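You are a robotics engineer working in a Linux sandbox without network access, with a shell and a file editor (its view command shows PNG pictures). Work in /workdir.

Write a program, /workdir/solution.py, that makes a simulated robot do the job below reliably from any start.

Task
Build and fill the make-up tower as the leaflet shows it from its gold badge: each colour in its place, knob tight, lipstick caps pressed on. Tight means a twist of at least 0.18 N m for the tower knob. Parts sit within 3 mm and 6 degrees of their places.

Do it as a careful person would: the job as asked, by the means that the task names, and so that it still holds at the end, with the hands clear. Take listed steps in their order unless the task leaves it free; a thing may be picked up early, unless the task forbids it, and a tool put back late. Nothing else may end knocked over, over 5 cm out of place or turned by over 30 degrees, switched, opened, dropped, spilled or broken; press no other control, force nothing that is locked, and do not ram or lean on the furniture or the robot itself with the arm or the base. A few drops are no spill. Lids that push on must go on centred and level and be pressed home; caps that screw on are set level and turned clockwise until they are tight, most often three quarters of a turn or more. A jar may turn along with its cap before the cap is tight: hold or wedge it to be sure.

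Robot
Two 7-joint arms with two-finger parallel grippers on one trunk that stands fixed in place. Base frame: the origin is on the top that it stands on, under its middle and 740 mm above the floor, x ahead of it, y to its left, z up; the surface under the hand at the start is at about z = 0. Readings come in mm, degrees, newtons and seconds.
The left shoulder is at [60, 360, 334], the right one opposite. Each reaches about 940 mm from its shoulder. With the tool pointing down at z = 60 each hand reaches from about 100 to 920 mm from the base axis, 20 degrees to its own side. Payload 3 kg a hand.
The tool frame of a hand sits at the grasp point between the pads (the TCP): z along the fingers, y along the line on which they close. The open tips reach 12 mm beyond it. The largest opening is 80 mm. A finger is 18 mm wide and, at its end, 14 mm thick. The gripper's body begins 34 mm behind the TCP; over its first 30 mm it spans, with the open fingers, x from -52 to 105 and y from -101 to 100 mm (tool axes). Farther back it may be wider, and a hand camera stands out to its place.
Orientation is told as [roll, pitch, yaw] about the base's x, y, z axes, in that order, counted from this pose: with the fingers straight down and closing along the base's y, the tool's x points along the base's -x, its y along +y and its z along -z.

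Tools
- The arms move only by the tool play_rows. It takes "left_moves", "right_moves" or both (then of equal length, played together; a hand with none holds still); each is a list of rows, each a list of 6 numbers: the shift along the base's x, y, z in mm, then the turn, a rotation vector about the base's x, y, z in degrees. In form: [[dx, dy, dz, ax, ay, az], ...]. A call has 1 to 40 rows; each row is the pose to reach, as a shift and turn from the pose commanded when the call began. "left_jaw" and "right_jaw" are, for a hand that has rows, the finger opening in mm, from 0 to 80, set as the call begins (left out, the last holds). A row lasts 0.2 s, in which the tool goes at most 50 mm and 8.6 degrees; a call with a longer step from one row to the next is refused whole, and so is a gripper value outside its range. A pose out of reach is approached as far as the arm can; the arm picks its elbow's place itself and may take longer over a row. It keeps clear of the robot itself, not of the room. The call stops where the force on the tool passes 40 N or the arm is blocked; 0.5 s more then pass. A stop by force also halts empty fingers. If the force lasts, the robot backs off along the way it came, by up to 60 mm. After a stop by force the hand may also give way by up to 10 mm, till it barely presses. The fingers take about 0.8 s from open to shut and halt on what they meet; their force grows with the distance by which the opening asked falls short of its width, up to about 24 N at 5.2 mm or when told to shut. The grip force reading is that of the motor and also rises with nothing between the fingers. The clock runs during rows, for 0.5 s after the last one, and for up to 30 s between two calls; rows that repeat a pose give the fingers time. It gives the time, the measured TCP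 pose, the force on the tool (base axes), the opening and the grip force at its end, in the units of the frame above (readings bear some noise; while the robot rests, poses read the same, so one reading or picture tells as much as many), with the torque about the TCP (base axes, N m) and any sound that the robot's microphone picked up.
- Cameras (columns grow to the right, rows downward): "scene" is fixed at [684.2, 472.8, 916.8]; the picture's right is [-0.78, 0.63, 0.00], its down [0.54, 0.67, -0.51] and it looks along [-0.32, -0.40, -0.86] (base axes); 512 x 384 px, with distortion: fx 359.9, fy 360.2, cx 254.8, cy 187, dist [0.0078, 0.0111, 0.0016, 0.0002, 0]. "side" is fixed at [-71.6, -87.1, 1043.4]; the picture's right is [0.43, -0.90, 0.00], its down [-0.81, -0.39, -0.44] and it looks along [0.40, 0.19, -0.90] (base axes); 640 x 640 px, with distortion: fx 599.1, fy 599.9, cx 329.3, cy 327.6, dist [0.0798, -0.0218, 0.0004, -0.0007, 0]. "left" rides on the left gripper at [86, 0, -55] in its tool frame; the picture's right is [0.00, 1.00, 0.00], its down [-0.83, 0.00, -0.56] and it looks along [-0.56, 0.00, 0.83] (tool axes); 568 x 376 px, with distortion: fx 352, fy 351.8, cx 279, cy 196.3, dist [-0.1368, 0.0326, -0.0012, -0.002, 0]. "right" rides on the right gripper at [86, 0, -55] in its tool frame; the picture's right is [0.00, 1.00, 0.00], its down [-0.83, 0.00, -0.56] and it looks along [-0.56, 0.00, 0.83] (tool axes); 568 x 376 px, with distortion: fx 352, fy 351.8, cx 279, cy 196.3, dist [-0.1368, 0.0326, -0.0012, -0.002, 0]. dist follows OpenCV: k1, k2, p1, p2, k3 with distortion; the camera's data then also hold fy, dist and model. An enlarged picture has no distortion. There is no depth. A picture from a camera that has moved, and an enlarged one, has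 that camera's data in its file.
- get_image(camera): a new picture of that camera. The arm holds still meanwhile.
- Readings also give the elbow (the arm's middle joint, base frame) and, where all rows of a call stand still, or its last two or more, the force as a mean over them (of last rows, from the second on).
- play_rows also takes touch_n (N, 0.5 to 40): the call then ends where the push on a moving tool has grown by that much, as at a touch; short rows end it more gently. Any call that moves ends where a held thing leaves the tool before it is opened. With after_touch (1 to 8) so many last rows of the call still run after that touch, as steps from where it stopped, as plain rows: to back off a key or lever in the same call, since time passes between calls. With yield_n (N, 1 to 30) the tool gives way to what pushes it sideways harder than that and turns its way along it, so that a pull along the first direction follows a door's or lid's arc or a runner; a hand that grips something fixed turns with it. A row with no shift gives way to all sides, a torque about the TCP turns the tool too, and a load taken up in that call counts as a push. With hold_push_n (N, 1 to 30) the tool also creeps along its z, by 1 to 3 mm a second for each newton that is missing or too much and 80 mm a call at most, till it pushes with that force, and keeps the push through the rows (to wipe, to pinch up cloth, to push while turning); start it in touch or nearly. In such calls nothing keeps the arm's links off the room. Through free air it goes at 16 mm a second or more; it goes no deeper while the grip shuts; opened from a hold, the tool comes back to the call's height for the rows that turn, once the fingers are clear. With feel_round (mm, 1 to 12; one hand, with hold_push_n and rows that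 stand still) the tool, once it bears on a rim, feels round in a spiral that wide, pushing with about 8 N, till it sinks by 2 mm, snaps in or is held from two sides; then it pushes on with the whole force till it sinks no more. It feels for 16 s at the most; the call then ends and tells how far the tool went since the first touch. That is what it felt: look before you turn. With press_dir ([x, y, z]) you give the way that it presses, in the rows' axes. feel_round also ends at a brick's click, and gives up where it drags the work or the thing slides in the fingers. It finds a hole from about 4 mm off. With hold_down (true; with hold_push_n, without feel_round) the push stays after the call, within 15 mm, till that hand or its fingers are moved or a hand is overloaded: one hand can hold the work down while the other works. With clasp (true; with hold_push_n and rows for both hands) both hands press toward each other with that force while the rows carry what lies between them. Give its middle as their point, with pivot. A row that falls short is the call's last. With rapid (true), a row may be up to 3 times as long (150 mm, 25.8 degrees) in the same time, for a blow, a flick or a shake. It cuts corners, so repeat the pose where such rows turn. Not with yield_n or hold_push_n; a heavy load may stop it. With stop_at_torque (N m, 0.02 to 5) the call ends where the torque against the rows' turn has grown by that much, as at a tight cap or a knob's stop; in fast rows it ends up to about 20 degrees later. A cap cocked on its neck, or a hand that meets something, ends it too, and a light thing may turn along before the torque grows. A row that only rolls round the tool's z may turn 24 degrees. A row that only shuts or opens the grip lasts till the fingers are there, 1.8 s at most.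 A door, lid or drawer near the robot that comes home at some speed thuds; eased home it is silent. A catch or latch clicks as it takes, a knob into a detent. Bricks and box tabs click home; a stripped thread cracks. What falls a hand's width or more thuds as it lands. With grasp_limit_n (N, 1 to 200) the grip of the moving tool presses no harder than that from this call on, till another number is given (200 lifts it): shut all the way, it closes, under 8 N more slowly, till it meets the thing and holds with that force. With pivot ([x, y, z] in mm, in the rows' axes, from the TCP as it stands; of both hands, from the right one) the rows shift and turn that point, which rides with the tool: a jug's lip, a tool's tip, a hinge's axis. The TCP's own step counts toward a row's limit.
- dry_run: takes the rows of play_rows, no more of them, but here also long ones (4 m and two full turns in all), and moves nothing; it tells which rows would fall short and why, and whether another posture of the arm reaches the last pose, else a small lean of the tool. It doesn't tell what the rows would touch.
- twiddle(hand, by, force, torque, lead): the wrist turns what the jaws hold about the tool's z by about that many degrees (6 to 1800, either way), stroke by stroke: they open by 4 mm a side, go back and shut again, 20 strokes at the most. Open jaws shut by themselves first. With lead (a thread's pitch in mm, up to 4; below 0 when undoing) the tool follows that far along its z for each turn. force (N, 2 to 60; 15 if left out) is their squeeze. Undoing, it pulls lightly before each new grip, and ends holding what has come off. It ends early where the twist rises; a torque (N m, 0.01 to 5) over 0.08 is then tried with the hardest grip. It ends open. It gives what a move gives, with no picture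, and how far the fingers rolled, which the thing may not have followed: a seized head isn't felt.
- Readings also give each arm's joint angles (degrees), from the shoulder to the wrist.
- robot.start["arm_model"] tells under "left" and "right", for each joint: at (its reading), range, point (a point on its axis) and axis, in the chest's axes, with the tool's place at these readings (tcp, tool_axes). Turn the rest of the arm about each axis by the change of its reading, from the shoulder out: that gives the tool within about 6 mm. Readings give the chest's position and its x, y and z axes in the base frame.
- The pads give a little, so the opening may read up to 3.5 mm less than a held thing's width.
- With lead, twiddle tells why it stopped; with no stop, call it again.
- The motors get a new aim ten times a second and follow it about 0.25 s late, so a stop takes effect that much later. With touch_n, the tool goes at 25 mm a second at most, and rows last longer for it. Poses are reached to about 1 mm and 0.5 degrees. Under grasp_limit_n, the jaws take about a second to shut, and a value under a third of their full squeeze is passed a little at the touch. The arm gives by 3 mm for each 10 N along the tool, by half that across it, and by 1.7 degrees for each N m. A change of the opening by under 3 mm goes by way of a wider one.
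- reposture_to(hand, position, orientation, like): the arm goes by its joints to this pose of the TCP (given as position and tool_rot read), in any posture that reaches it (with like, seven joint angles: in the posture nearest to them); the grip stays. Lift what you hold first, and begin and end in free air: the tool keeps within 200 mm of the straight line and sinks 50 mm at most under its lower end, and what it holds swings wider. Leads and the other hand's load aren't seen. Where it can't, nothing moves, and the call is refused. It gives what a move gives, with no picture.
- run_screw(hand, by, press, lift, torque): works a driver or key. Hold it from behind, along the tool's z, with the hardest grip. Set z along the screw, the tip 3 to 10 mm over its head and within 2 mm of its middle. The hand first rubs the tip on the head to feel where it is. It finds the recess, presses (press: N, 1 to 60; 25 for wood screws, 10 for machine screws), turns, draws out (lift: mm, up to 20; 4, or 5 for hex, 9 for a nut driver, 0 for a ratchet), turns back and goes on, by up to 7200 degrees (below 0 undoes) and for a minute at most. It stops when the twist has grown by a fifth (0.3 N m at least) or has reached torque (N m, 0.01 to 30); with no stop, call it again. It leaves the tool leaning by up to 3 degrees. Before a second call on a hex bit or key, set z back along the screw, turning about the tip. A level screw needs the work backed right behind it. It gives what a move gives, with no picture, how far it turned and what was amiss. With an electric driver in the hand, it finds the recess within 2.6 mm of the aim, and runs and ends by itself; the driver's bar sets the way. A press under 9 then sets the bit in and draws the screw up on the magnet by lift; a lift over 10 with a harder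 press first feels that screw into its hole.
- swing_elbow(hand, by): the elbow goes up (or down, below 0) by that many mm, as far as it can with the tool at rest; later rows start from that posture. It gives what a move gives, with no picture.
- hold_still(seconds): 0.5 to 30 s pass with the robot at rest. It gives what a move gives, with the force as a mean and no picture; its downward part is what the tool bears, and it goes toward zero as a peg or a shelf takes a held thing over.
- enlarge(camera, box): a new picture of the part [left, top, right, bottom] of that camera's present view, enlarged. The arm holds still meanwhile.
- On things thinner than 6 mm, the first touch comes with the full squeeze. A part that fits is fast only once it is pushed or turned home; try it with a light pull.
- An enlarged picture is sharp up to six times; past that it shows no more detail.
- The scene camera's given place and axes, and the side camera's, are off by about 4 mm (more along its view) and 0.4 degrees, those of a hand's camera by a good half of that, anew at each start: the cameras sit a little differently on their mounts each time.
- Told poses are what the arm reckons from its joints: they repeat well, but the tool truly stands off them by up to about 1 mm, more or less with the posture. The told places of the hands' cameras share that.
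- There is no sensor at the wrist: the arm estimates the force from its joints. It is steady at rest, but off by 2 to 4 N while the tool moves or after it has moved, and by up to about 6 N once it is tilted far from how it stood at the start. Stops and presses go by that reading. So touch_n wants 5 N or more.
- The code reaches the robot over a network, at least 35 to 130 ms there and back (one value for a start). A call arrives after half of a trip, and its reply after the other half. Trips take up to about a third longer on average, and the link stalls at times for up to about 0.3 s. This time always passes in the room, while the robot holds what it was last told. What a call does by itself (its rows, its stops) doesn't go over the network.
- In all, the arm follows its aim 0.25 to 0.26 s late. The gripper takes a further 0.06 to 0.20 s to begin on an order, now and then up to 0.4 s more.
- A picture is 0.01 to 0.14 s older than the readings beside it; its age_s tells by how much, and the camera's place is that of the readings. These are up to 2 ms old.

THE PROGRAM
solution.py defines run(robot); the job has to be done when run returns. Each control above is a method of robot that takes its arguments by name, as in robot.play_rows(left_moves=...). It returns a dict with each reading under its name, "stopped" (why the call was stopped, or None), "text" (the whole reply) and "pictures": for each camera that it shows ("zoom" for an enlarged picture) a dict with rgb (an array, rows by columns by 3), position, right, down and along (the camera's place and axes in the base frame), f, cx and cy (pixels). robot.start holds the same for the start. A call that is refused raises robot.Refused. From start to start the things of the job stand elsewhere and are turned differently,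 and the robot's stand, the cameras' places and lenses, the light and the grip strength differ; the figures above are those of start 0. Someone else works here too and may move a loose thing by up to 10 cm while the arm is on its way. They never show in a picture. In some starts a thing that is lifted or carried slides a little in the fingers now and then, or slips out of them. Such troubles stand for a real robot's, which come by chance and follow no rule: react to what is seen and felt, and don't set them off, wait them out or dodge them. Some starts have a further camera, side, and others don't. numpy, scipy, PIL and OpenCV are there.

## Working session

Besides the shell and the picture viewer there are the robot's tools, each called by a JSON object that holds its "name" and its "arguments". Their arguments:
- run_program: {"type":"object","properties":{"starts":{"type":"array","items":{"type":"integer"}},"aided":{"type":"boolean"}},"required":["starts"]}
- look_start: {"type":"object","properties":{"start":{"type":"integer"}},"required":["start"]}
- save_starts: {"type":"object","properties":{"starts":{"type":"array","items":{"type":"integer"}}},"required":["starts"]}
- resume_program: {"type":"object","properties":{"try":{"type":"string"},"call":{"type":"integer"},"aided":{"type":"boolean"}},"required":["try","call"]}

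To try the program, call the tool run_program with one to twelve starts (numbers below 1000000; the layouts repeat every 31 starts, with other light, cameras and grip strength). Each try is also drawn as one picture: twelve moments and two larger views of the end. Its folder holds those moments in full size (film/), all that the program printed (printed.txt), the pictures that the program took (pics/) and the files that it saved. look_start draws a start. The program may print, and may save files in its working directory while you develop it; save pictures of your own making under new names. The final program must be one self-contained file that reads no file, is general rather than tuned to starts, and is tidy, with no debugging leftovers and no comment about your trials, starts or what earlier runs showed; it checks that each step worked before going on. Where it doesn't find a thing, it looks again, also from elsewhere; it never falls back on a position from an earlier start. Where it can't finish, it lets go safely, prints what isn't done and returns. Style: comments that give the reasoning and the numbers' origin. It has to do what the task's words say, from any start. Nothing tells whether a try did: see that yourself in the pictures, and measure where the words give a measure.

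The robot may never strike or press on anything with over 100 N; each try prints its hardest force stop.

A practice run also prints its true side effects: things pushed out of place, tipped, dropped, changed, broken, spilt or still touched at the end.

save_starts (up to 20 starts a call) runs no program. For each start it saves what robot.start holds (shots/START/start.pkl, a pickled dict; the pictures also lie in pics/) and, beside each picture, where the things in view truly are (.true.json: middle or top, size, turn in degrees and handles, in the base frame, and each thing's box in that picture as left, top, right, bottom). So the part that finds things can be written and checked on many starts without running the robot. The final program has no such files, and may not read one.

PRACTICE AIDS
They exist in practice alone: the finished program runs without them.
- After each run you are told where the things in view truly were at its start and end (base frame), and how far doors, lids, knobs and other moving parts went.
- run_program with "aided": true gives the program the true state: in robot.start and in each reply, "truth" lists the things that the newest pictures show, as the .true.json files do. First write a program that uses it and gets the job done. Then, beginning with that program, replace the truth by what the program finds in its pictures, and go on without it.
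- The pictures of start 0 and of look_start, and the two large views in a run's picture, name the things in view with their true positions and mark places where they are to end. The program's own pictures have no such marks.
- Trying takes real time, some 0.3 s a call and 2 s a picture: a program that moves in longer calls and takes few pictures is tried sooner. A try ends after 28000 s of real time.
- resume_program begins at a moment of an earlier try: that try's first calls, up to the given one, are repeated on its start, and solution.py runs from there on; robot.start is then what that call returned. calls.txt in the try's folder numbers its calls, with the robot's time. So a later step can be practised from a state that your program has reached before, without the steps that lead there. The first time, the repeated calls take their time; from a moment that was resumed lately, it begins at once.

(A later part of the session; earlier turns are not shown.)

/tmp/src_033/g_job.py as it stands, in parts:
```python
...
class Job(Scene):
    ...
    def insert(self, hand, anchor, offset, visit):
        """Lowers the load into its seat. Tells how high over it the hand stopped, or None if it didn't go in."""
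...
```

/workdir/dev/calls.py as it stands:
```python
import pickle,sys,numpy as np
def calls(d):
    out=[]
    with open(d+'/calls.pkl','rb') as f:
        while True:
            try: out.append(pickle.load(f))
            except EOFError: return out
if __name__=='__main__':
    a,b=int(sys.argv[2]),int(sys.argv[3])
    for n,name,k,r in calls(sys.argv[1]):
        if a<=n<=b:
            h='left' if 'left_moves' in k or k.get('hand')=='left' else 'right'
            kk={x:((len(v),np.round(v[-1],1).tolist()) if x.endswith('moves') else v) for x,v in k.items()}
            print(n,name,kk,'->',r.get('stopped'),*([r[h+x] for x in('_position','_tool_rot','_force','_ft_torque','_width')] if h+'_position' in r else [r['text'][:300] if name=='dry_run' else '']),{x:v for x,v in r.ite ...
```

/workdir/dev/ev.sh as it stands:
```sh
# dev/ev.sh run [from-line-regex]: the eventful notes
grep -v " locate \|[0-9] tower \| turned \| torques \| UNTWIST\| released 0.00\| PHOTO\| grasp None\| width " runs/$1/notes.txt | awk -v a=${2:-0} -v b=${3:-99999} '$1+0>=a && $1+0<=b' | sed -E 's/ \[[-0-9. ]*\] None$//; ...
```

```bash
cd /workdir; cat > dev/stops.py <<'E'
import sys; sys.path.insert(0,'/workdir/dev')
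from calls import calls
import glob
for d in sorted(glob.glob('/workdir/runs/'+sys.argv[1])):
    for n,name,k,r in calls(d):
        s=r.get('stopped')
        if s and not any(w in s for w in ('grew','grown','touch','torque')): print(d[-12:],n,name,{a:b for a,b in k.items() if 'moves' not in a},s[:260])
E
python3 dev/stops.py '033_*'; W=200; awk '$1>=245 && $1<=402' runs/033_start51/notes.txt | grep -v "locate\|tower" | cut -c1-170
```

```text
/033_start31 57 play_rows {'touch_n': 7.0} stopped in row 29 (right hand): the force on the tool changed by as much as was asked; the commanded pose now lies on the row's line, as far along as the tool got
/033_start31 76 play_rows {'touch_n': 7.0} stopped in row 29 (right hand): the force on the tool changed by as much as was asked; the commanded pose now lies on the row's line, as far along as the tool got
/033_start31 97 play_rows {'touch_n': 7.0} stopped in row 29 (right hand): the force on the tool changed by as much as was asked; the commanded pose now lies on the row's line, as far along as the tool got
/033_start31 118 play_rows {'touch_n': 7.0} stopped in row 29 (right hand): the force on the tool changed by as much as was asked; the commanded pose now lies on the row's line, as far along as the tool got
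/033_start31 178 play_rows {'touch_n': 7.0} stopped in row 11 (left hand): the force on the tool changed by as much as was asked; the commanded pose now lies on the row's line, as far along as the tool got
/033_start31 184 play_rows {'touch_n': 11.0} stopped in row 11 (left hand): the force on the tool changed by as much as was asked; the commanded pose now lies on the row's line, as far along as the tool got
/033_start31 200 play_rows {'touch_n': 7.0} stopped in row 11 (left hand): the force on the tool changed by as much as was asked; the commanded pose now lies on the row's line, as far along as the tool got
/033_start31 206 play_rows {'touch_n': 11.0} stopped in row 11 (left hand): the force on the tool changed by as much as was asked; the commanded pose now lies on the row's line, as far along as the tool got
/033_start31 222 play_rows {'touch_n': 7.0} stopped in row 11 (left hand): the force on the tool changed by as much as was asked; the commanded pose now lies on the row's line, as far along as the tool got
/033_start31 228 play_rows {'touch_n': 11.0} stopped in row 11 (left hand): the force on the tool changed by as much as was asked; the commanded pose now lies on the row's line, as far along as the tool got
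/033_start31 245 play_rows {'touch_n': 7.0} stopped in row 11 (left hand): the force on the tool changed by as much as was asked; the commanded pose now lies on the row's line, as far along as the tool got
/033_start31 251 play_rows {'touch_n': 11.0} stopped in row 11 (left hand): the force on the tool changed by as much as was asked; the commanded pose now lies on the row's line, as far along as the tool got
/033_start31 269 play_rows {'touch_n': 7.0} stopped in row 16 (right hand): the force on the tool changed by as much as was asked; the commanded pose now lies on the row's line, as far along as the tool got
/033_start31 288 play_rows {'touch_n': 7.0} stopped in row 13 (right hand): the force on the tool changed by as much as was asked; the commanded pose now lies on the row's line, as far along as the tool got
/033_start31 400 play_rows {'touch_n': 7.0} stopped in row 15 (right hand): the force on the tool changed by as much as was asked; the commanded pose now lies on the row's line, as far along as the tool got
/033_start31 422 play_rows {'touch_n': 7.0} stopped in row 15 (left hand): the force on the tool changed by as much as was asked; the commanded pose now lies on the row's line, as far along as the tool got
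/033_start31 442 play_rows {'touch_n': 7.0} stopped in row 15 (right hand): the force on the tool changed by as much as was asked; the commanded pose now lies on the row's line, as far along as the tool got
/033_start31 463 play_rows {'touch_n': 7.0} stopped in row 15 (left hand): the force on the tool changed by as much as was asked; the commanded pose now lies on the row's line, as far along as the tool got
/033_start31 484 play_rows {'touch_n': 7.0} stopped in row 19 (right hand): the force on the tool changed by as much as was asked; the commanded pose now lies on the row's line, as far along as the tool got
/033_start31 490 play_rows {'touch_n': 11.0} stopped in row 11 (right hand): the force on the tool changed by as much as was asked; the commanded pose now lies on the row's line, as far along as the tool got
/033_start31 541 play_rows {'touch_n': 7.0} stopped in row 19 (right hand): the force on the tool changed by as much as was asked; the commanded pose now lies on the row's line, as far along as the tool got
/033_start31 547 play_rows {'touch_n': 11.0} stopped in row 11 (right hand): the force on the tool changed by as much as was asked; the commanded pose now lies on the row's line, as far along as the tool got
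/033_start31 565 play_rows {'touch_n': 7.0} stopped in row 19 (right hand): the force on the tool changed by as much as was asked; the commanded pose now lies on the row's line, as far along as the tool got
/033_start31 571 play_rows {'touch_n': 11.0} stopped in row 11 (right hand): the force on the tool changed by as much as was asked; the commanded pose now lies on the row's line, as far along as the tool got
/033_start31 588 play_rows {'touch_n': 7.0} stopped in row 19 (left hand): the force on the tool changed by as much as was asked; the commanded pose now lies on the row's line, as far along as the tool got
/033_start31 594 play_rows {'touch_n': 11.0} stopped in row 11 (left hand): the force on the tool changed by as much as was asked; the commanded pose now lies on the row's line, as far along as the tool got
/033_start35 47 play_rows {'touch_n': 7.0} stopped in row 29 (right hand): the force on the tool changed by as much as was asked; the commanded pose now lies on the row's line, as far along as the tool got
/033_start35 66 play_rows {'touch_n': 7.0} stopped in row 29 (right hand): the force on the tool changed by as much as was asked; the commanded pose now lies on the row's line, as far along as the tool got
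/033_start35 106 play_rows {'touch_n': 7.0} stopped in row 29 (right hand): the force on the tool changed by as much as was asked; the commanded pose now lies on the row's line, as far along as the tool got
/033_start35 128 play_rows {'touch_n': 7.0} stopped in row 11 (left hand): the force on the tool changed by as much as was asked; the commanded pose now lies on the row's line, as far along as the tool got
/033_start35 134 play_rows {'touch_n': 11.0} stopped in row 11 (left hand): the force on the tool changed by as much as was asked; the commanded pose now lies on the row's line, as far along as the tool got
/033_start35 152 play_rows {'touch_n': 7.0} stopped in row 11 (right hand): the force on the tool changed by as much as was asked; the commanded pose now lies on the row's line, as far along as the tool got
/033_start35 158 play_rows {'touch_n': 11.0} stopped in row 11 (right hand): the force on the tool changed by as much as was asked; the commanded pose now lies on the row's line, as far along as the tool got
/033_start35 178 play_rows {'touch_n': 7.0} stopped in row 11 (left hand): the force on the tool changed by as much as was asked; the commanded pose now lies on the row's line, as far along as the tool got
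/033_start35 184 play_rows {'touch_n': 11.0} stopped in row 11 (left hand): the force on the tool changed by as much as was asked; the commanded pose now lies on the row's line, as far along as the tool got
/033_start35 207 play_rows {'touch_n': 11.0} stopped in row 11 (right hand): the force on the tool changed by as much as was asked; the commanded pose now lies on the row's line, as far along as the tool got
/033_start35 223 play_rows {'touch_n': 7.0} stopped in row 16 (right hand): the force on the tool changed by as much as was asked; the commanded pose now lies on the row's line, as far along as the tool got
/033_start35 242 play_rows {'touch_n': 7.0} stopped in row 13 (right hand): the force on the tool changed by as much as was asked; the commanded pose now lies on the row's line, as far along as the tool got
/033_start35 354 play_rows {'touch_n': 7.0} stopped in row 15 (right hand): the force on the tool changed by as much as was asked; the commanded pose now lies on the row's line, as far along as the tool got
/033_start35 374 play_rows {'touch_n': 7.0} stopped in row 15 (left hand): the force on the tool changed by as much as was asked; the commanded pose now lies on the row's line, as far along as the tool got
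/033_start35 432 play_rows {'touch_n': 7.0} stopped in row 19 (right hand): the force on the tool changed by as much as was asked; the commanded pose now lies on the row's line, as far along as the tool got
/033_start35 438 play_rows {'touch_n': 11.0} stopped in row 11 (right hand): the force on the tool changed by as much as was asked; the commanded pose now lies on the row's line, as far along as the tool got
/033_start35 455 play_rows {'touch_n': 7.0} stopped in row 19 (left hand): the force on the tool changed by as much as was asked; the commanded pose now lies on the row's line, as far along as the tool got
/033_start35 461 play_rows {'touch_n': 11.0} stopped in row 11 (left hand): the force on the tool changed by as much as was asked; the commanded pose now lies on the row's line, as far along as the tool got
/033_start35 478 play_rows {'touch_n': 7.0} stopped in row 19 (right hand): the force on the tool changed by as much as was asked; the commanded pose now lies on the row's line, as far along as the tool got
/033_start35 484 play_rows {'touch_n': 11.0} stopped in row 11 (right hand): the force on the tool changed by as much as was asked; the commanded pose now lies on the row's line, as far along as the tool got
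/033_start35 501 play_rows {'touch_n': 7.0} stopped in row 19 (left hand): the force on the tool changed by as much as was asked; the commanded pose now lies on the row's line, as far along as the tool got
/033_start35 507 play_rows {'touch_n': 11.0} stopped in row 11 (left hand): the force on the tool changed by as much as was asked; the commanded pose now lies on the row's line, as far along as the tool got
/033_start36 49 play_rows {'touch_n': 7.0} stopped in row 29 (right hand): the force on the tool changed by as much as was asked; the commanded pose now lies on the row's line, as far along as the tool got
/033_start36 68 play_rows {'touch_n': 7.0} stopped in row 27 (right hand): the force on the tool changed by as much as was asked; the commanded pose now lies on the row's line, as far along as the tool got
/033_start36 74 play_rows {'touch_n': 11.0} stopped in row 11 (right hand): the force on the tool changed by as much as was asked; the commanded pose now lies on the row's line, as far along as the tool got
/033_start36 90 play_rows {'touch_n': 7.0} stopped in row 29 (right hand): the force on the tool changed by as much as was asked; the commanded pose now lies on the row's line, as far along as the tool got
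/033_start36 109 play_rows {'touch_n': 7.0} stopped in row 29 (right hand): the force on the tool changed by as much as was asked; the commanded pose now lies on the row's line, as far along as the tool got
/033_start36 129 play_rows {'touch_n': 7.0} stopped in row 11 (left hand): the force on the tool changed by as much as was asked; the commanded pose now lies on the row's line, as far along as the tool got
/033_start36 135 play_rows {'touch_n': 11.0} stopped in row 11 (left hand): the force on the tool changed by as much as was asked; the commanded pose now lies on the row's line, as far along as the tool got
/033_start36 152 play_rows {'touch_n': 7.0} stopped in row 11 (right hand): the force on the tool changed by as much as was asked; the commanded pose now lies on the row's line, as far along as the tool got
/033_start36 158 play_rows {'touch_n': 11.0} stopped in row 11 (right hand): the force on the tool changed by as much as was asked; the commanded pose now lies on the row's line, as far along as the tool got
/033_start36 175 play_rows {'touch_n': 7.0} stopped in row 11 (left hand): the force on the tool changed by as much as was asked; the commanded pose now lies on the row's line, as far along as the tool got
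/033_start36 181 play_rows {'touch_n': 11.0} stopped in row 11 (left hand): the force on the tool changed by as much as was asked; the commanded pose now lies on the row's line, as far along as the tool got
/033_start36 198 play_rows {'touch_n': 7.0} stopped in row 11 (right hand): the force on the tool changed by as much as was asked; the commanded pose now lies on the row's line, as far along as the tool got
/033_start36 204 play_rows {'touch_n': 11.0} stopped in row 11 (right hand): the force on the tool changed by as much as was asked; the commanded pose now lies on the row's line, as far along as the tool got
/033_start36 220 play_rows {'touch_n': 7.0} stopped in row 16 (right hand): the force on the tool changed by as much as was asked; the commanded pose now lies on the row's line, as far along as the tool got
/033_start36 240 play_rows {'touch_n': 7.0} stopped in row 13 (left hand): the force on the tool changed by as much as was asked; the commanded pose now lies on the row's line, as far along as the tool got
/033_start36 350 play_rows {'touch_n': 7.0} stopped in row 15 (left hand): the force on the tool changed by as much as was asked; the commanded pose now lies on the row's line, as far along as the tool got
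/033_start36 373 play_rows {'touch_n': 7.0} stopped in row 15 (right hand): the force on the tool changed by as much as was asked; the commanded pose now lies on the row's line, as far along as the tool got
/033_start36 394 play_rows {'touch_n': 7.0} stopped in row 15 (left hand): the force on the tool changed by as much as was asked; the commanded pose now lies on the row's line, as far along as the tool got
/033_start36 413 play_rows {'touch_n': 7.0} stopped in row 15 (left hand): the force on the tool changed by as much as was asked; the commanded pose now lies on the row's line, as far along as the tool got
/033_start36 461 play_rows {'touch_n': 7.0} stopped in row 19 (left hand): the force on the tool changed by as much as was asked; the commanded pose now lies on the row's line, as far along as the tool got
/033_start36 467 play_rows {'touch_n': 11.0} stopped in row 11 (left hand): the force on the tool changed by as much as was asked; the commanded pose now lies on the row's line, as far along as the tool got
/033_start36 483 play_rows {'touch_n': 7.0} stopped in row 19 (left hand): the force on the tool changed by as much as was asked; the commanded pose now lies on the row's line, as far along as the tool got
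/033_start36 489 play_rows {'touch_n': 11.0} stopped in row 11 (left hand): the force on the tool changed by as much as was asked; the commanded pose now lies on the row's line, as far along as the tool got
/033_start36 506 play_rows {'touch_n': 7.0} stopped in row 19 (right hand): the force on the tool changed by as much as was asked; the commanded pose now lies on the row's line, as far along as the tool got
/033_start36 512 play_rows {'touch_n': 11.0} stopped in row 11 (right hand): the force on the tool changed by as much as was asked; the commanded pose now lies on the row's line, as far along as the tool got
< truncated lines 74-260 >
...as was asked; the commanded pose now lies on the row's line, as far along as the tool got
/033_start70 495 play_rows {'touch_n': 7.0} stopped in row 19 (left hand): the force on the tool changed by as much as was asked; the commanded pose now lies on the row's line, as far along as the tool got
/033_start70 501 play_rows {'touch_n': 11.0} stopped in row 11 (left hand): the force on the tool changed by as much as was asked; the commanded pose now lies on the row's line, as far along as the tool got
/033_start70 517 play_rows {'touch_n': 7.0} stopped in row 19 (left hand): the force on the tool changed by as much as was asked; the commanded pose now lies on the row's line, as far along as the tool got
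/033_start70 523 play_rows {'touch_n': 11.0} stopped in row 11 (left hand): the force on the tool changed by as much as was asked; the commanded pose now lies on the row's line, as far along as the tool got
/033_start74 52 play_rows {'touch_n': 7.0} stopped in row 29 (left hand): the force on the tool changed by as much as was asked; the commanded pose now lies on the row's line, as far along as the tool got
/033_start74 71 play_rows {'touch_n': 7.0} stopped in row 29 (left hand): the force on the tool changed by as much as was asked; the commanded pose now lies on the row's line, as far along as the tool got
/033_start74 90 play_rows {'touch_n': 7.0} stopped in row 29 (left hand): the force on the tool changed by as much as was asked; the commanded pose now lies on the row's line, as far along as the tool got
/033_start74 109 play_rows {'touch_n': 7.0} stopped in row 29 (left hand): the force on the tool changed by as much as was asked; the commanded pose now lies on the row's line, as far along as the tool got
/033_start74 115 play_rows {'touch_n': 11.0} stopped in row 11 (left hand): the force on the tool changed by as much as was asked; the commanded pose now lies on the row's line, as far along as the tool got
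/033_start74 132 play_rows {'touch_n': 7.0} stopped in row 11 (right hand): the force on the tool changed by as much as was asked; the commanded pose now lies on the row's line, as far along as the tool got
/033_start74 138 play_rows {'touch_n': 11.0} stopped in row 11 (right hand): the force on the tool changed by as much as was asked; the commanded pose now lies on the row's line, as far along as the tool got
/033_start74 170 play_rows {'touch_n': 7.0} stopped in row 11 (right hand): the force on the tool changed by as much as was asked; the commanded pose now lies on the row's line, as far along as the tool got
/033_start74 176 play_rows {'touch_n': 11.0} stopped in row 11 (right hand): the force on the tool changed by as much as was asked; the commanded pose now lies on the row's line, as far along as the tool got
/033_start74 209 play_rows {'touch_n': 7.0} stopped in row 11 (right hand): the force on the tool changed by as much as was asked; the commanded pose now lies on the row's line, as far along as the tool got
/033_start74 215 play_rows {'touch_n': 11.0} stopped in row 11 (right hand): the force on the tool changed by as much as was asked; the commanded pose now lies on the row's line, as far along as the tool got
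/033_start74 234 play_rows {'touch_n': 7.0} stopped in row 11 (left hand): the force on the tool changed by as much as was asked; the commanded pose now lies on the row's line, as far along as the tool got
/033_start74 240 play_rows {'touch_n': 11.0} stopped in row 11 (left hand): the force on the tool changed by as much as was asked; the commanded pose now lies on the row's line, as far along as the tool got
/033_start74 275 play_rows {'touch_n': 7.0} stopped in row 13 (left hand): the force on the tool changed by as much as was asked; the commanded pose now lies on the row's line, as far along as the tool got
/033_start74 415 play_rows {'touch_n': 7.0} stopped in row 12 (right hand): the force on the tool changed by as much as was asked; the commanded pose now lies on the row's line, as far along as the tool got
/033_start74 434 play_rows {'touch_n': 7.0} stopped in row 15 (right hand): the force on the tool changed by as much as was asked; the commanded pose now lies on the row's line, as far along as the tool got
/033_start74 455 play_rows {'touch_n': 7.0} stopped in row 15 (right hand): the force on the tool changed by as much as was asked; the commanded pose now lies on the row's line, as far along as the tool got
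/033_start74 474 play_rows {'touch_n': 7.0} stopped in row 15 (right hand): the force on the tool changed by as much as was asked; the commanded pose now lies on the row's line, as far along as the tool got
/033_start74 493 play_rows {'touch_n': 7.0} stopped in row 15 (right hand): the force on the tool changed by as much as was asked; the commanded pose now lies on the row's line, as far along as the tool got
/033_start74 520 play_rows {'touch_n': 11.0} stopped in row 11 (left hand): the force on the tool changed by as much as was asked; the commanded pose now lies on the row's line, as far along as the tool got
/033_start74 539 play_rows {'touch_n': 7.0} stopped in row 19 (right hand): the force on the tool changed by as much as was asked; the commanded pose now lies on the row's line, as far along as the tool got
/033_start74 545 play_rows {'touch_n': 11.0} stopped in row 11 (right hand): the force on the tool changed by as much as was asked; the commanded pose now lies on the row's line, as far along as the tool got
/033_start74 561 play_rows {'touch_n': 7.0} stopped in row 19 (right hand): the force on the tool changed by as much as was asked; the commanded pose now lies on the row's line, as far along as the tool got
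/033_start74 567 play_rows {'touch_n': 11.0} stopped in row 11 (right hand): the force on the tool changed by as much as was asked; the commanded pose now lies on the row's line, as far along as the tool got
/033_start74 583 play_rows {'touch_n': 7.0} stopped in row 19 (right hand): the force on the tool changed by as much as was asked; the commanded pose now lies on the row's line, as far along as the tool got
/033_start74 589 play_rows {'touch_n': 11.0} stopped in row 11 (right hand): the force on the tool changed by as much as was asked; the commanded pose now lies on the row's line, as far along as the tool got
/033_start81 47 play_rows {'touch_n': 7.0} stopped in row 29 (right hand): the force on the tool changed by as much as was asked; the commanded pose now lies on the row's line, as far along as the tool got
/033_start81 68 play_rows {'touch_n': 7.0} stopped in row 29 (left hand): the force on the tool changed by as much as was asked; the commanded pose now lies on the row's line, as far along as the tool got
/033_start81 99 play_rows {'touch_n': 7.0} stopped in row 13 (right hand): the force on the tool changed by as much as was asked; the commanded pose now lies on the row's line, as far along as the tool got
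/033_start81 118 play_rows {'touch_n': 7.0} stopped in row 29 (right hand): the force on the tool changed by as much as was asked; the commanded pose now lies on the row's line, as far along as the tool got
/033_start81 177 play_rows {'touch_n': 7.0} stopped in row 11 (left hand): the force on the tool changed by as much as was asked; the commanded pose now lies on the row's line, as far along as the tool got
/033_start81 183 play_rows {'touch_n': 11.0} stopped in row 11 (left hand): the force on the tool changed by as much as was asked; the commanded pose now lies on the row's line, as far along as the tool got
/033_start81 200 play_rows {'touch_n': 7.0} stopped in row 11 (left hand): the force on the tool changed by as much as was asked; the commanded pose now lies on the row's line, as far along as the tool got
/033_start81 206 play_rows {'touch_n': 11.0} stopped in row 11 (left hand): the force on the tool changed by as much as was asked; the commanded pose now lies on the row's line, as far along as the tool got
/033_start81 225 play_rows {'touch_n': 7.0} stopped in row 11 (right hand): the force on the tool changed by as much as was asked; the commanded pose now lies on the row's line, as far along as the tool got
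/033_start81 231 play_rows {'touch_n': 11.0} stopped in row 11 (right hand): the force on the tool changed by as much as was asked; the commanded pose now lies on the row's line, as far along as the tool got
/033_start81 262 play_rows {'touch_n': 7.0} stopped in row 11 (left hand): the force on the tool changed by as much as was asked; the commanded pose now lies on the row's line, as far along as the tool got
/033_start81 268 play_rows {'touch_n': 11.0} stopped in row 11 (left hand): the force on the tool changed by as much as was asked; the commanded pose now lies on the row's line, as far along as the tool got
/033_start81 284 play_rows {'touch_n': 7.0} stopped in row 16 (left hand): the force on the tool changed by as much as was asked; the commanded pose now lies on the row's line, as far along as the tool got
/033_start81 304 play_rows {'touch_n': 7.0} stopped in row 13 (right hand): the force on the tool changed by as much as was asked; the commanded pose now lies on the row's line, as far along as the tool got
/033_start81 496 play_rows {'touch_n': 7.0} stopped in row 15 (right hand): the force on the tool changed by as much as was asked; the commanded pose now lies on the row's line, as far along as the tool got
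/033_start81 517 play_rows {'touch_n': 7.0} stopped in row 15 (right hand): the force on the tool changed by as much as was asked; the commanded pose now lies on the row's line, as far along as the tool got
/033_start81 537 play_rows {'touch_n': 7.0} stopped in row 15 (left hand): the force on the tool changed by as much as was asked; the commanded pose now lies on the row's line, as far along as the tool got
/033_start81 556 play_rows {'touch_n': 7.0} stopped in row 15 (left hand): the force on the tool changed by as much as was asked; the commanded pose now lies on the row's line, as far along as the tool got
/033_start81 577 play_rows {'touch_n': 7.0} stopped in row 19 (right hand): the force on the tool changed by as much as was asked; the commanded pose now lies on the row's line, as far along as the tool got
/033_start81 583 play_rows {'touch_n': 11.0} stopped in row 11 (right hand): the force on the tool changed by as much as was asked; the commanded pose now lies on the row's line, as far along as the tool got
/033_start81 600 play_rows {'touch_n': 7.0} stopped in row 19 (left hand): the force on the tool changed by as much as was asked; the commanded pose now lies on the row's line, as far along as the tool got
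/033_start81 606 play_rows {'touch_n': 11.0} stopped in row 11 (left hand): the force on the tool changed by as much as was asked; the commanded pose now lies on the row's line, as far along as the tool got
/033_start81 623 play_rows {'touch_n': 7.0} stopped in row 19 (right hand): the force on the tool changed by as much as was asked; the commanded pose now lies on the row's line, as far along as the tool got
/033_start81 629 play_rows {'touch_n': 11.0} stopped in row 11 (right hand): the force on the tool changed by as much as was asked; the commanded pose now lies on the row's line, as far along as the tool got
/033_start81 647 play_rows {'touch_n': 7.0} stopped in row 15 (left hand): the force on the tool changed by as much as was asked; the commanded pose now lies on the row's line, as far along as the tool got
/033_start81 654 play_rows {'touch_n': 7.0} stopped in row 19 (left hand): the force on the tool changed by as much as was asked; the commanded pose now lies on the row's line, as far along as the tool got
/033_start81 660 play_rows {'touch_n': 11.0} stopped in row 11 (left hand): the force on the tool changed by as much as was asked; the commanded pose now lies on the row's line, as far along as the tool got
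245 sits knob [0.71 -0.72 0.17 0.00 0.00 0.00] 0.54
245 stroke left 60 -210
256 turned 90.0 None 1.78 1.53 8.6 -0.18 None
257 turned 180.0 None 1.78 1.58 1.80 -0.13 None
258 turned 270.0 None 1.78 1.73 3.3 -0.16 None
264 turned 90.0 the torque grew by the amount  0.00 0.00 0.70 -0.11 None
270 torques [-0.10 -0.09 -0.10 -0.09]
274 turned 6.0 None 1.17 1.08 10.6 -0.17 None
275 turned 12.0 None 1.17 1.10 10.0 -0.08 None
276 turned 18.0 None 1.17 1.12 2.40 -0.07 None
277 turned 24.0 None 1.17 1.03 13.5 -0.14 None
278 turned 30.0 None 1.17 0.95 4.9 -0.08 None
279 turned 36.0 None 1.17 0.97 5.7 -0.04 None
280 turned 42.0 None 1.17 0.98 5.8 0.00 None
280 twist 0.03 False
285 turned 90.0 the force on the tool passed i 0.00 0.00 -0.70 -0.06 None
291 torques [-0.18 -0.18 -0.19 -0.19]
295 turned 6.0 None 0.74 0.76 7.0 -0.21 None
296 turned 12.0 None 0.74 0.68 7.8 -0.19 None
297 turned 18.0 None 0.74 0.69 6.9 -0.12 None
298 turned 24.0 None 0.74 0.71 7.3 -0.14 None
299 turned 30.0 None 0.74 0.73 9.3 -0.12 None
300 turned 36.0 None 0.74 0.94 9.6 -0.07 None
301 turned 42.0 None 0.74 0.96 8.5 -0.14 None
301 twist 0.05 False
307 turned 90.0 None 1.18 1.13 9.0 -0.21 None
308 turned 180.0 None 1.18 1.18 4.4 -0.12 None
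309 turned 270.0 None 1.18 1.33 3.5 -0.12 None
315 turned 90.0 the force on the tool passed i 0.00 0.00 -0.80 -0.06 None
321 torques [-0.16 -0.16 -0.17 -0.19]
325 turned 6.0 None 1.46 1.48 17.8 -0.16 None
326 turned 12.0 None 1.46 1.39 14.0 -0.17 None
327 turned 18.0 None 1.46 1.41 9.9 -0.13 None
328 turned 24.0 None 1.46 1.33 19.1 -0.22 None
329 turned 30.0 None 1.46 1.34 4.4 -0.03 None
330 turned 36.0 None 1.46 1.26 7.1 -0.01 None
331 turned 42.0 None 1.46 1.28 6.4 -0.04 None
331 twist 0.07 False
337 turned 90.0 None 1.20 1.15 18.8 -0.11 None
338 turned 180.0 None 1.20 1.50 2.80 -0.11 None
339 turned 270.0 None 1.20 1.55 1.80 -0.09 None
346 turned 90.0 None 1.58 1.43 19.3 -0.08 None
347 turned 180.0 None 1.58 1.78 2.70 -0.15 None
348 turned 270.0 None 1.58 1.83 0.40 -0.10 None
355 turned 90.0 None 0.61 0.56 1.40 -0.13 None
356 turned 180.0 None 0.61 0.71 -0.10 -0.10 None
357 turned 270.0 None 0.61 0.76 3.4 -0.14 None
364 turned 90.0 None 0.70 0.65 13.6 -0.20 None
365 turned 180.0 None 0.70 0.80 3.5 -0.20 None
366 turned 270.0 None 0.70 0.95 2.10 -0.17 None
373 turned 90.0 None 0.88 0.83 8.2 0.01 None
374 turned 180.0 None 0.88 0.78 4.5 -0.22 None
375 turned 270.0 None 0.88 0.83 4.1 -0.24 None
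382 turned 90.0 None 1.01 0.96 14.0 0.02 None
383 turned 180.0 the torque grew by the amount  1.01 0.00 2.30 -0.23 None
389 torques [-0.08 -0.09 -0.09 -0.09]
393 turned 6.0 None 1.12 0.84 10.3 0.19 None
394 turned 12.0 None 1.12 0.56 9.9 0.29 None
395 turned 18.0 None 1.12 0.37 -0.70 -0.01 None
396 turned 24.0 None 1.12 0.19 4.9 0.16 None
397 turned 30.0 None 1.12 0.11 1.30 0.12 None
398 turned 36.0 None 1.12 0.02 -1.20 0.03 None
399 turned 42.0 None 1.12 0.04 2.40 0.13 None
399 twist 0.21 True
402 DONE 10
402 plan directly purple left <376.8 -119.3 0.0|0.3> 0.00 0.83 4.1 34 [0.00 0.00 1.00]
```

View /workdir/runs/033_start51/film.png

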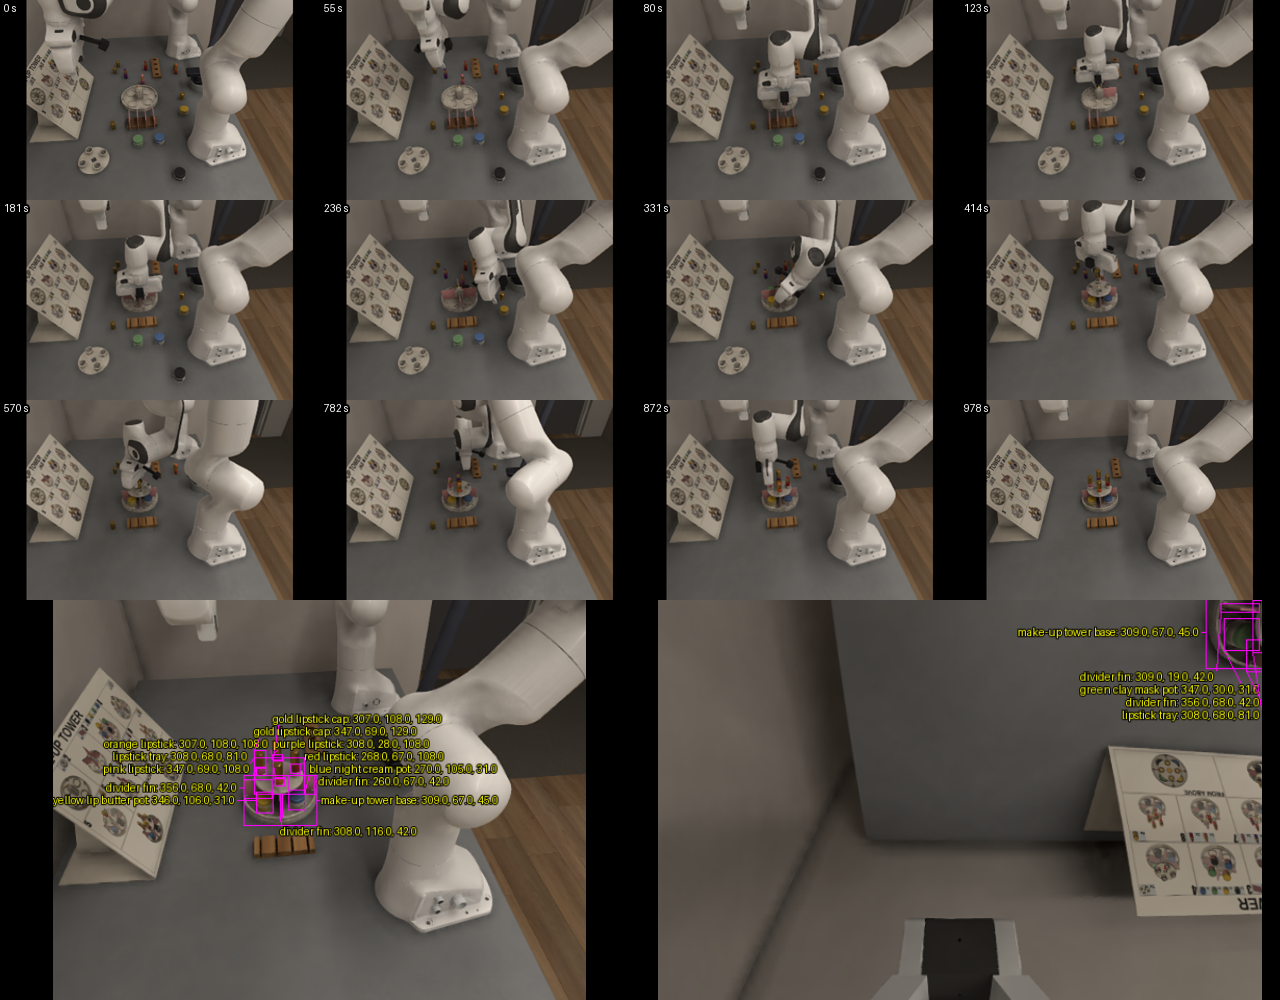

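```bash
cd /workdir; sed -i "s/('grew','grown','touch','torque')/('grew','as much as was asked')/; s/s\[:260\]/s[:150]/" dev/stops.py; python3 dev/stops.py '033_*' | cut -c1-230; cat > dev/t63.py <<'E'
import sys; sys.path.insert(0,'/workdir/dev')
from calls import calls
import numpy as np
h=sys.argv[4]
for n,name,k,r in calls('/workdir/runs/'+sys.argv[1]):
    if int(sys.argv[2])<=n<=int(sys.argv[3]) and name=='play_rows':
        m=k[h+'_moves']; print(n,len(m),np.round(m[-1],1).tolist(),k.get(h+'_jaw'),r[h+'_position'],r[h+'_tool_rot'][2],'F',r[h+'_force'],r[h+'_width'],(r['stopped'] or '')[15:70])
E
python3 dev/t63.py 033_start51 251 266 left;  python3 dev/t63.py 033_start51 281 286 left; python3 dev/t63.py 033_start51 310 316 left
```

```text
/033_start38 607 play_rows {'touch_n': 8.0} stopped in row 6 (left hand): the arm was blocked (forearm on something outside); the commanded pose is now the measured one
/033_start38 641 play_rows {'touch_n': 8.0} stopped in row 7 (left hand): the arm was blocked (forearm on something outside); the commanded pose is now the measured one
/033_start38 674 play_rows {'touch_n': 8.0} stopped in row 9 (left hand): the arm was blocked (forearm on something outside); the commanded pose is now the measured one
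/033_start51 263 play_rows {} stopped in row 1 (left hand): the force on the tool passed its limit at 41 N (the readings are from after the stop); the commanded pose is now the mea
/033_start51 284 play_rows {} stopped in row 1 (left hand): the force on the tool passed its limit at 41 N (the readings are from after the stop); the commanded pose is now the mea
/033_start51 285 play_rows {'stop_at_torque': 0.25} stopped in row 7 (left hand): the force on the tool passed its limit at 42 N (the readings are from after the stop); the commanded pose is now the mea
/033_start51 314 play_rows {} stopped in row 1 (left hand): the force on the tool passed its limit at 45 N (the readings are from after the stop); the commanded pose is now the mea
/033_start51 315 play_rows {'stop_at_torque': 0.25} stopped in row 3 (left hand): the force on the tool passed its limit at 50 N (the readings are from after the stop); the commanded pose is now the mea
/033_start56 138 play_rows {} stopped in row 12 (right hand): the held thing left the tool; the commanded pose is now the measured one
/033_start61 238 play_rows {} stopped in row 3 (left hand): the held thing left the tool; the commanded pose is now the measured one
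252 6 [0.1, 0.2, -29.9, -0.0, -0.1, -0.0] None [309.2, 67.9, 110.3] 59.8 F [1.0, 2.1, 0.1] 37.4 
253 1 [0.0, 0.0, 0.0, 0.0, 0.0, 0.0] 0.0 [309.5, 67.8, 110.4] 59.8 F [4.4, 0.6, -0.5] 25.2 
254 1 [0.0, 0.1, -3.6, -0.0, 0.0, 0.1] None [309.6, 67.7, 110.3] 59.8 F [-5.4, 14.1, 26.1] 25.2 
255 1 [0.0, 0.0, 2.0, 0.0, 0.0, 0.0] None [309.6, 67.7, 110.3] 59.8 F [1.7, 3.0, 4.7] 25.2 
256 9 [0.0, 0.0, -0.2, 0.0, 0.0, -90.0] None [310.0, 67.1, 109.8] -29.9 F [0.9, 1.4, 8.6] 25.2 
257 9 [0.0, 0.0, -0.2, 0.0, 0.0, -90.0] None [309.7, 67.0, 109.6] -120.2 F [0.7, -1.1, 1.8] 25.2 
258 9 [0.0, 0.0, -0.2, -0.0, -0.0, -90.0] None [309.6, 67.4, 109.5] 149.9 F [1.6, -2.5, 3.3] 25.2 
259 1 [0.0, 0.0, 2.2, 0.0, 0.0, 0.0] 38.0 [309.4, 68.0, 110.1] 149.9 F [0.0, 1.3, -0.4] 38.1 
260 8 [0.0, 0.0, -0.0, 0.0, 0.1, 145.4] None [309.4, 68.0, 109.7] -64.0 F [1.4, 0.8, -1.0] 38.1 
261 8 [0.0, 0.0, 0.1, 0.0, -0.0, 124.5] None [309.3, 68.5, 110.6] 60.1 F [0.1, 0.8, -0.4] 38.1 
262 1 [0.0, 0.0, 0.0, 0.0, 0.0, 0.0] 0.0 [309.6, 68.4, 110.6] 60.0 F [0.6, 1.0, -1.0] 25.2 
263 1 [0.0, -0.1, -3.7, -0.0, -0.0, -0.0] None [309.6, 68.5, 110.3] 60.0 F [-1.8, 0.7, -0.7] 25.2 1 (left hand): the force on the tool passed its limit a
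264 9 [-0.1, -0.5, -4.0, -0.5, -0.0, -90.0] None [309.5, 68.5, 109.6] 42.8 F [-0.4, 3.1, 0.7] 25.2 4 (left hand): the torque grew by the amount asked; the
265 1 [-0.0, -0.5, 0.4, -0.1, 0.0, -0.0] 38.0 [309.7, 67.4, 109.7] 42.8 F [0.8, 0.7, -0.1] 38.1 
266 2 [-0.1, 0.3, 0.2, -0.1, -0.0, 17.2] None [309.7, 68.4, 109.9] 59.7 F [1.3, 0.8, -0.6] 38.1 
281 1 [0.0, 0.0, 1.5, 0.0, 0.0, 0.0] 38.0 [309.2, 67.5, 110.4] 18.1 F [-1.0, 1.2, -0.8] 38.1 
282 3 [0.0, 0.1, -0.1, -0.0, 0.0, 42.0] None [309.3, 68.0, 110.5] 60.3 F [-1.2, 0.2, -0.6] 38.1 
283 1 [0.0, 0.0, 0.0, 0.0, 0.0, 0.0] 0.0 [309.6, 67.8, 110.5] 60.1 F [0.8, -0.4, -0.6] 25.2 
284 1 [0.0, 0.0, -3.7, 0.1, 0.0, -0.1] None [309.7, 67.8, 110.3] 60.1 F [-1.2, 2.4, 0.0] 25.2 1 (left hand): the force on the tool passed its limit a
285 9 [-0.2, 0.2, -4.0, -0.2, -0.3, -90.1] None [309.8, 67.4, 109.0] 13.3 F [0.7, -0.3, -0.7] 25.2 7 (left hand): the force on the tool passed its limit a
286 1 [-0.3, 0.6, 1.0, -0.0, -0.3, 0.0] 38.0 [310.1, 68.3, 110.1] 13.3 F [0.2, 1.5, -0.5] 38.1 
310 1 [0.0, 0.0, 2.5, 0.0, 0.0, 0.0] 38.0 [309.9, 68.5, 109.9] 149.7 F [1.7, 0.9, 0.0] 38.1 
311 8 [-0.1, -0.1, 0.0, -0.0, 0.1, 145.4] None [309.3, 67.8, 109.9] -64.3 F [0.1, 1.1, -1.0] 38.1 
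312 8 [0.0, 0.0, 0.0, 0.1, -0.0, 124.6] None [309.3, 68.2, 110.5] 60.1 F [-0.3, 1.5, -0.3] 38.1 
313 1 [0.0, 0.0, 0.0, 0.0, 0.0, 0.0] 0.0 [309.5, 67.9, 110.5] 59.9 F [1.1, -1.4, -0.7] 25.2 
314 1 [0.0, -0.0, -3.7, -0.1, 0.0, 0.0] None [309.7, 68.0, 110.5] 59.8 F [-1.3, 3.3, 2.0] 25.2 1 (left hand): the force on the tool passed its limit a
315 9 [-0.2, 0.0, -4.2, -0.2, 0.1, -89.8] None [310.3, 68.1, 110.7] 57.8 F [0.6, 1.1, -0.8] 25.2 3 (left hand): the force on the tool passed its limit a
316 1 [-0.8, -0.1, -0.7, -0.1, -0.2, -0.0] 38.0 [309.3, 68.2, 110.8] 57.2 F [1.1, 0.1, -1.4] 38.1 
```

```bash
cd /workdir; W=200 bash dev/ev.sh 033_start38 590 720 | grep -v " down \| released"; grep "width\| base <" runs/033_start38/notes.txt | head -4 | cut -c1-150; python3 - <<'E'
import sys; sys.path.insert(0,'/workdir/dev')
from calls import calls
for n,name,k,r in calls('/workdir/runs/033_start38'):
    if n in (605,607,641,674): print(n,r['left_position'],r['left_tool_rot'],r['left_joint angles'],r['left_elbow'],r['left_force'],r['time'], r['stopped'])
E
cat src/d_arm.py | sed -n 1,146p
```

```text
594 sits cap [3.5 -0.43 -5.2 -0.00 0.00 0.01] 0.37
596 pressed cap 0.46 None
597 DONE 16
597 plan directly cap left <455.4 -329.7 0.0|0.6> 30.0 2.01 2.08 34.6
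607 grasp 
609 TROUBLE Lost("the cap isn't where it was")
621 cap [[0.89 <455.8 -330.3 0.0|1.3>] [0.45 <451.0 -322.6 10.3|32.2 s90.0>] [0.06 <735.4 -297.4 10.3|-180.0 s90.0>] [0.06 <735.8 -303.2 10.3|-0.5 s90.0>]]
630 examine cap <455.8 -330.3 0.0|1.3> 2 [<455.5 -329.9 0.0|1.1> <455.3 -302.5 10.3|0.4 s90.0>] [0.87 0.48]
634 mouth <455.4 -331.2 0.0|1.2> True 0.01
634 plan directly cap left <455.4 -331.2 0.0|1.2> 30.0 1.81 2.33 34.6
641 grasp 
643 TROUBLE Lost("the cap isn't where it was")
655 cap [[0.89 <455.7 -330.6 0.0|1.3>] [0.46 <450.8 -323.3 10.3|32.9 s90.0>] [0.02 <739.4 -377.7 0.0|-0.0>] [0.02 <737.6 -296.4 0.0|-0.0>]]
663 examine cap <455.7 -330.6 0.0|1.3> 2 [<455.6 -330.1 0.0|1.1> <455.3 -302.6 10.3|0.5 s90.0>] [0.87 0.47]
667 mouth <455.5 -330.9 0.0|1.1> True 0.01
667 plan directly cap left <455.5 -330.9 0.0|1.1> 30.0 2.53 2.08 34.6
674 grasp 
676 TROUBLE Lost("the cap isn't where it was")
688 cap [[0.89 <455.6 -330.3 0.0|1.3>] [0.40 <451.0 -322.8 10.3|31.2 s90.0>] [0.07 <735.3 -344.5 10.3|0.6 s90.0>] [0.06 <735.4 -291.0 10.3|1.0 s90.0>]]
697 examine cap <455.6 -330.3 0.0|1.3> 2 [<455.6 -330.1 0.0|1.2> <455.2 -302.7 10.3|0.9 s90.0>] [0.87 0.47]
708 in tower cap [<0.0 -40.1 128.5|-90.0> <40.1 -0.0 128.5|-0.0> <-56.0 -32.0 72.0|0.0 s0.1>] 0.78 [<259.4 -202.2 88.8|-89.4 s9.4> <300.0 -161.6 89.1|0.4 s11.6> <195.6 -178.2 71.8|97.6 s144.3>] [0.36 
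27 width -1 -888.0 0.09 756.0 0.00
27 width 1 548.0 1.53 768.0 0.29
27 base <508.0 -164.0 0.0|-1.0> [[0.58 <249.7 -199.3 0.0|4.2>] [0.02 <592.2 388.5 0.0|-0.0>] [0.01 <-185.6 -12.6 0.0|0.1>]]
605 [453.8, -329.4, 77.9] [0.0, 30.1, 135.4] [56.0, 54.3, 3.7, 83.0, -35.9, 16.1, -134.9] [225.9, 103.9, 452.2] [0.1, 1.4, 0.7] 1069.2 None
607 [457.9, -334.8, 72.6] [0.6, 31.4, 135.8] [57.6, 55.9, 1.4, 81.5, -33.8, 14.2, -135.4] [223.3, 99.1, 442.8] [-0.7, 0.8, -0.2] 1071.0 stopped in row 6 (left hand): the arm was blocked (forearm on something outside); the commanded pose is now the measured one
641 [458.7, -336.3, 69.6] [-0.8, -31.3, -43.2] [59.0, 56.5, -0.1, 80.9, -31.2, 14.1, 44.0] [219.0, 95.0, 440.0] [-0.9, 2.3, 1.6] 1134.2 stopped in row 7 (left hand): the arm was blocked (forearm on something outside); the commanded pose is now the measured one
674 [456.8, -335.8, 56.7] [0.8, 30.8, 151.9] [45.9, 61.2, 20.8, 74.1, -65.3, 32.3, -103.5] [257.2, 113.8, 419.0] [-0.4, 1.3, 0.5] 1196.6 stopped in row 9 (left hand): the arm was blocked (forearm on something outside); the commanded pose is now the measured one

# ---------------------------------------------------------------- the arms

DOWN = np.diag([-1.0, 1.0, -1.0, 1.0])  # the tool's axes at roll, pitch and yaw zero
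CAMERA = shift(86, 0, -55) @ turn(y=-34.18) @ turn(z=90)  # the hand camera in the tool frame, as told
PAD = 3.5  # the pads run from 5 behind the TCP to 12 beyond it; this is their middle

# The post between the arms with its foot and bracket, measured in pictures.
POST = [cylinder(50, 0, 50), cylinder(44, 50, 88), box((-125, 72), (-26, 26), (88, 104)),
        cylinder(27, 104, 118, None, -98), cylinder(16, 104, 1200)]


def tool_pose(position, yaw, lean=0.0):
    """Fingers down; a lean above zero lifts the camera's side of the hand."""
    return shift(*position) @ turn(z=yaw) @ turn(y=lean) @ DOWN


def beads(start, end, count, radius):
    return np.c_[np.linspace(start, end, count), np.full(count, radius)]


def hand_balls(opening):
    """Balls (x, y, z, radius) in the tool frame that fill the gripper.

    A finger is 14 thick at its pad and flares to 26 at 21 behind the TCP.
    """
    balls = [beads((x, -89, -46), (x, 89, -46), 15, 12) for x in (-8, 8)]
    balls += [beads((0, -72, -72), (0, 72, -72), 7, 30), beads((0, -72, -122), (0, 72, -122), 2, 22),
              beads((-39, 0, -57), (-39, 0, -76), 2, 16), beads((88, 0, -64), (88, 0, -64), 1, 22),
              beads((40, 0, -86), (60, 0, -78), 2, 10), beads((0, 0, -128), (0, 0, -215), 3, 47)]
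    for side, x in itertools.product((-1, 1), (-7, 0, 7)):
        tip, knuckle = side * (opening / 2 + 12), side * (opening / 2 + 24)
        balls += [beads((x, tip, 10), (1.1 * x, knuckle, -21), 6, 2),
                  beads((x, side * (opening / 2 + 2), 10), (1.1 * x, knuckle, -30), 2, 2)]
    return np.vstack(balls)


UPPER_ARM, FOREARM = 3, 11  # the numbers of their first balls


class Arm:
    """The kinematics and bulk of one arm, from the model that the robot tells."""

    def __init__(self, model, chest):
        self.at = np.array(model["at"], float)
        self.low, self.high = np.array(model["range"], float).T
        self.points = carried(chest, model["point"])
        self.axes = unit(np.array(model["axis"]) @ chest[:3, :3].T)
        self.tool_at = shift(*carried(chest, model["tcp"]))
        axes = chest[:3, :3] @ np.array(model["tool_axes"]).T
        self.tool_at[:3, :3] = Rotation.from_matrix(axes).as_matrix()
        self.shoulder = shoulder = self.points[0]
        upper, elbow, wrist = self.points[2:5]
        forearm = wrist + self.axes[4] * ((elbow - wrist) @ self.axes[4])
        # The links are tubes of some 115 across; the joints' housings stand out along their axes.
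        links = {1: [beads(shoulder - 72 * self.axes[1], shoulder + 72 * self.axes[1], 3, 58)],
                 2: [beads(shoulder, upper, 6, 60)[1:]],
                 3: [beads(elbow - 55 * self.axes[3], elbow + 55 * self.axes[3], 3, 58)],
                 4: [beads(forearm, wrist, 7, 56)[:-1]],
                 5: [beads(wrist - 75 * self.axes[5], wrist + 10 * self.axes[5], 3, 52)]}
        self.link_of = np.concatenate([[k] * len(b) for k, rows in links.items() for b in rows])
        self.link_balls = np.vstack([b for rows in links.values() for b in rows])
        x, y = shoulder[:2]
        self.foot = [cylinder(74, 0, 25, None, x, y), cylinder(64, 25, 140, None, x, y),
                     cylinder(57, 140, 390, None, x, y),
                     box((x - 155, x), (y - 95, y + 95), (0, 25)), box((x - 130, x), (y - 65, y + 65), (25, 110))]

    def links(self, joints):
        """For rows of joint angles, how each link has moved from the model's posture."""
        angles = np.radians(joints - self.at)
        step = np.tile(np.eye(4), (len(joints), 1, 1))
        moves = [step.copy()]
        for axis, point, angle in zip(self.axes, self.points, angles.T):
            step[:, :3, :3] = Rotation.from_rotvec(angle[:, None] * axis).as_matrix()
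            step[:, :3, 3] = point - step[:, :3, :3] @ point
            moves.append(moves[-1] @ step)
        return np.stack(moves, 1)

    def tool(self, joints):
        return self.links(joints)[:, 7] @ self.tool_at

    def balls(self, joints, in_hand):
        """Centres and radii of the links' balls, followed by those given in the tool frame."""
        links = self.links(joints)
        moves = links[:, self.link_of]
        on_arm = np.einsum("nbij,bj->nbi", moves[..., :3, :3], self.link_balls[:, :3]) + moves[..., :3, 3]
        tool = links[:, 7] @ self.tool_at
        on_tool = in_hand[:, :3] @ tool[:, :3, :3].transpose(0, 2, 1) + tool[:, None, :3, 3]
        return np.concatenate([on_arm, on_tool], 1), np.r_[self.link_balls[:, 3], in_hand[:, 3]]

    def slack(self, joints):
        """How far the joints are from their nearest end."""
        return np.minimum(joints - self.low, self.high - joints).min(-1)

    def solve(self, poses, joints, rounds=40, wrap=True):
        """Joint angles for the poses by damped least squares from these, and which are reached."""
        joints = np.array(joints, float)
        low, high = self.low + 1.5, self.high - 1.5
        middle = (low[6] + high[6]) / 2
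        low[6], high[6] = -np.inf, np.inf  # the last joint is wrapped into its range afterwards
        for k in range(rounds + 1):
            links = self.links(joints)
            tool = links[:, 7] @ self.tool_at
            spin = Rotation.from_matrix(poses[:, :3, :3] @ tool[:, :3, :3].transpose(0, 2, 1))
            error = np.c_[(poses[:, :3, 3] - tool[:, :3, 3]) / 300, spin.as_rotvec()]
            if k == rounds:
                break
            axes = np.einsum("nkij,kj->nki", links[:, :7, :3, :3], self.axes)
            points = np.einsum("nkij,kj->nki", links[:, :7, :3, :3], self.points) + links[:, :7, :3, 3]
            slopes = np.concatenate([np.cross(axes, tool[:, None, :3, 3] - points) / 300, axes], 2)
            # The spare freedom keeps the elbow up and eases joints out of the last 15 degrees of their range.
            wish = np.radians(np.maximum(low + 15 - joints, 0) - np.maximum(joints - high + 15, 0))
            wish[:, 2] -= np.radians(joints[:, 2]) / 2
            wish *= 0.3 * (k < rounds - 4)
            # A joint that is pressed against its end leaves the work to the others.
            pull = np.einsum("nki,ni->nk", slopes, error)
            slopes[((joints <= low) & (pull < 0)) | ((joints >= high) & (pull > 0))] = 0
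            rest = error - np.einsum("nki,nk->ni", slopes, wish)
            square = slopes.transpose(0, 2, 1) @ slopes + 1e-3 * np.eye(6)
            step = wish + (slopes @ np.linalg.solve(square, rest[..., None]))[..., 0]
            step *= np.minimum(1, 0.4 / (np.abs(step).max(1, keepdims=True) + 1e-9))
            joints = np.clip(joints + np.degrees(step), low, high)
        if wrap:
            joints[:, 6] = (joints[:, 6] - middle + 180) % 360 - 180 + middle
        return joints, (np.linalg.norm(error, axis=1) < 1 / 300) & (self.slack(joints) > 1)

    def seeds(self, poses):
        """Starting angles: elbow up, and swung round to face each pose."""
        towards = poses[:, :3, 3] - 150 * poses[:, :3, 2] - self.shoulder
        joints = np.tile([0.0, 10, 0, 130, 0, 50, 0], (len(poses), 1))
        joints[:, 0] += np.degrees(np.arctan2(towards[:, 1], towards[:, 0])) * self.axes[0, 2]
        # The last joint starts so that the hand is already turned the right way round.
        reached = self.tool(joints)
        spin = Rotation.from_matrix(reached[:, :3, :3].transpose(0, 2, 1) @ poses[:, :3, :3]).as_quat()
        joints[:, 6] += np.degrees(2 * np.arctan2(spin[:, 2], spin[:, 3])) * (self.axes[6] @ self.tool_at[:3, 2])
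        return joints

    def posture(self, pose):
        return self.solve(pose[None], self.seeds(pose[None]))[0][0]

    def track(self, joints, poses):
        """The postures that the robot takes along the poses. It turns its joints as little as it can."""
        postures = [joints]
        for pose in poses:
            postures.append(self.solve(pose[None], postures[-1][None], 2, False)[0][0])
        return np.array(postures[1:])
```

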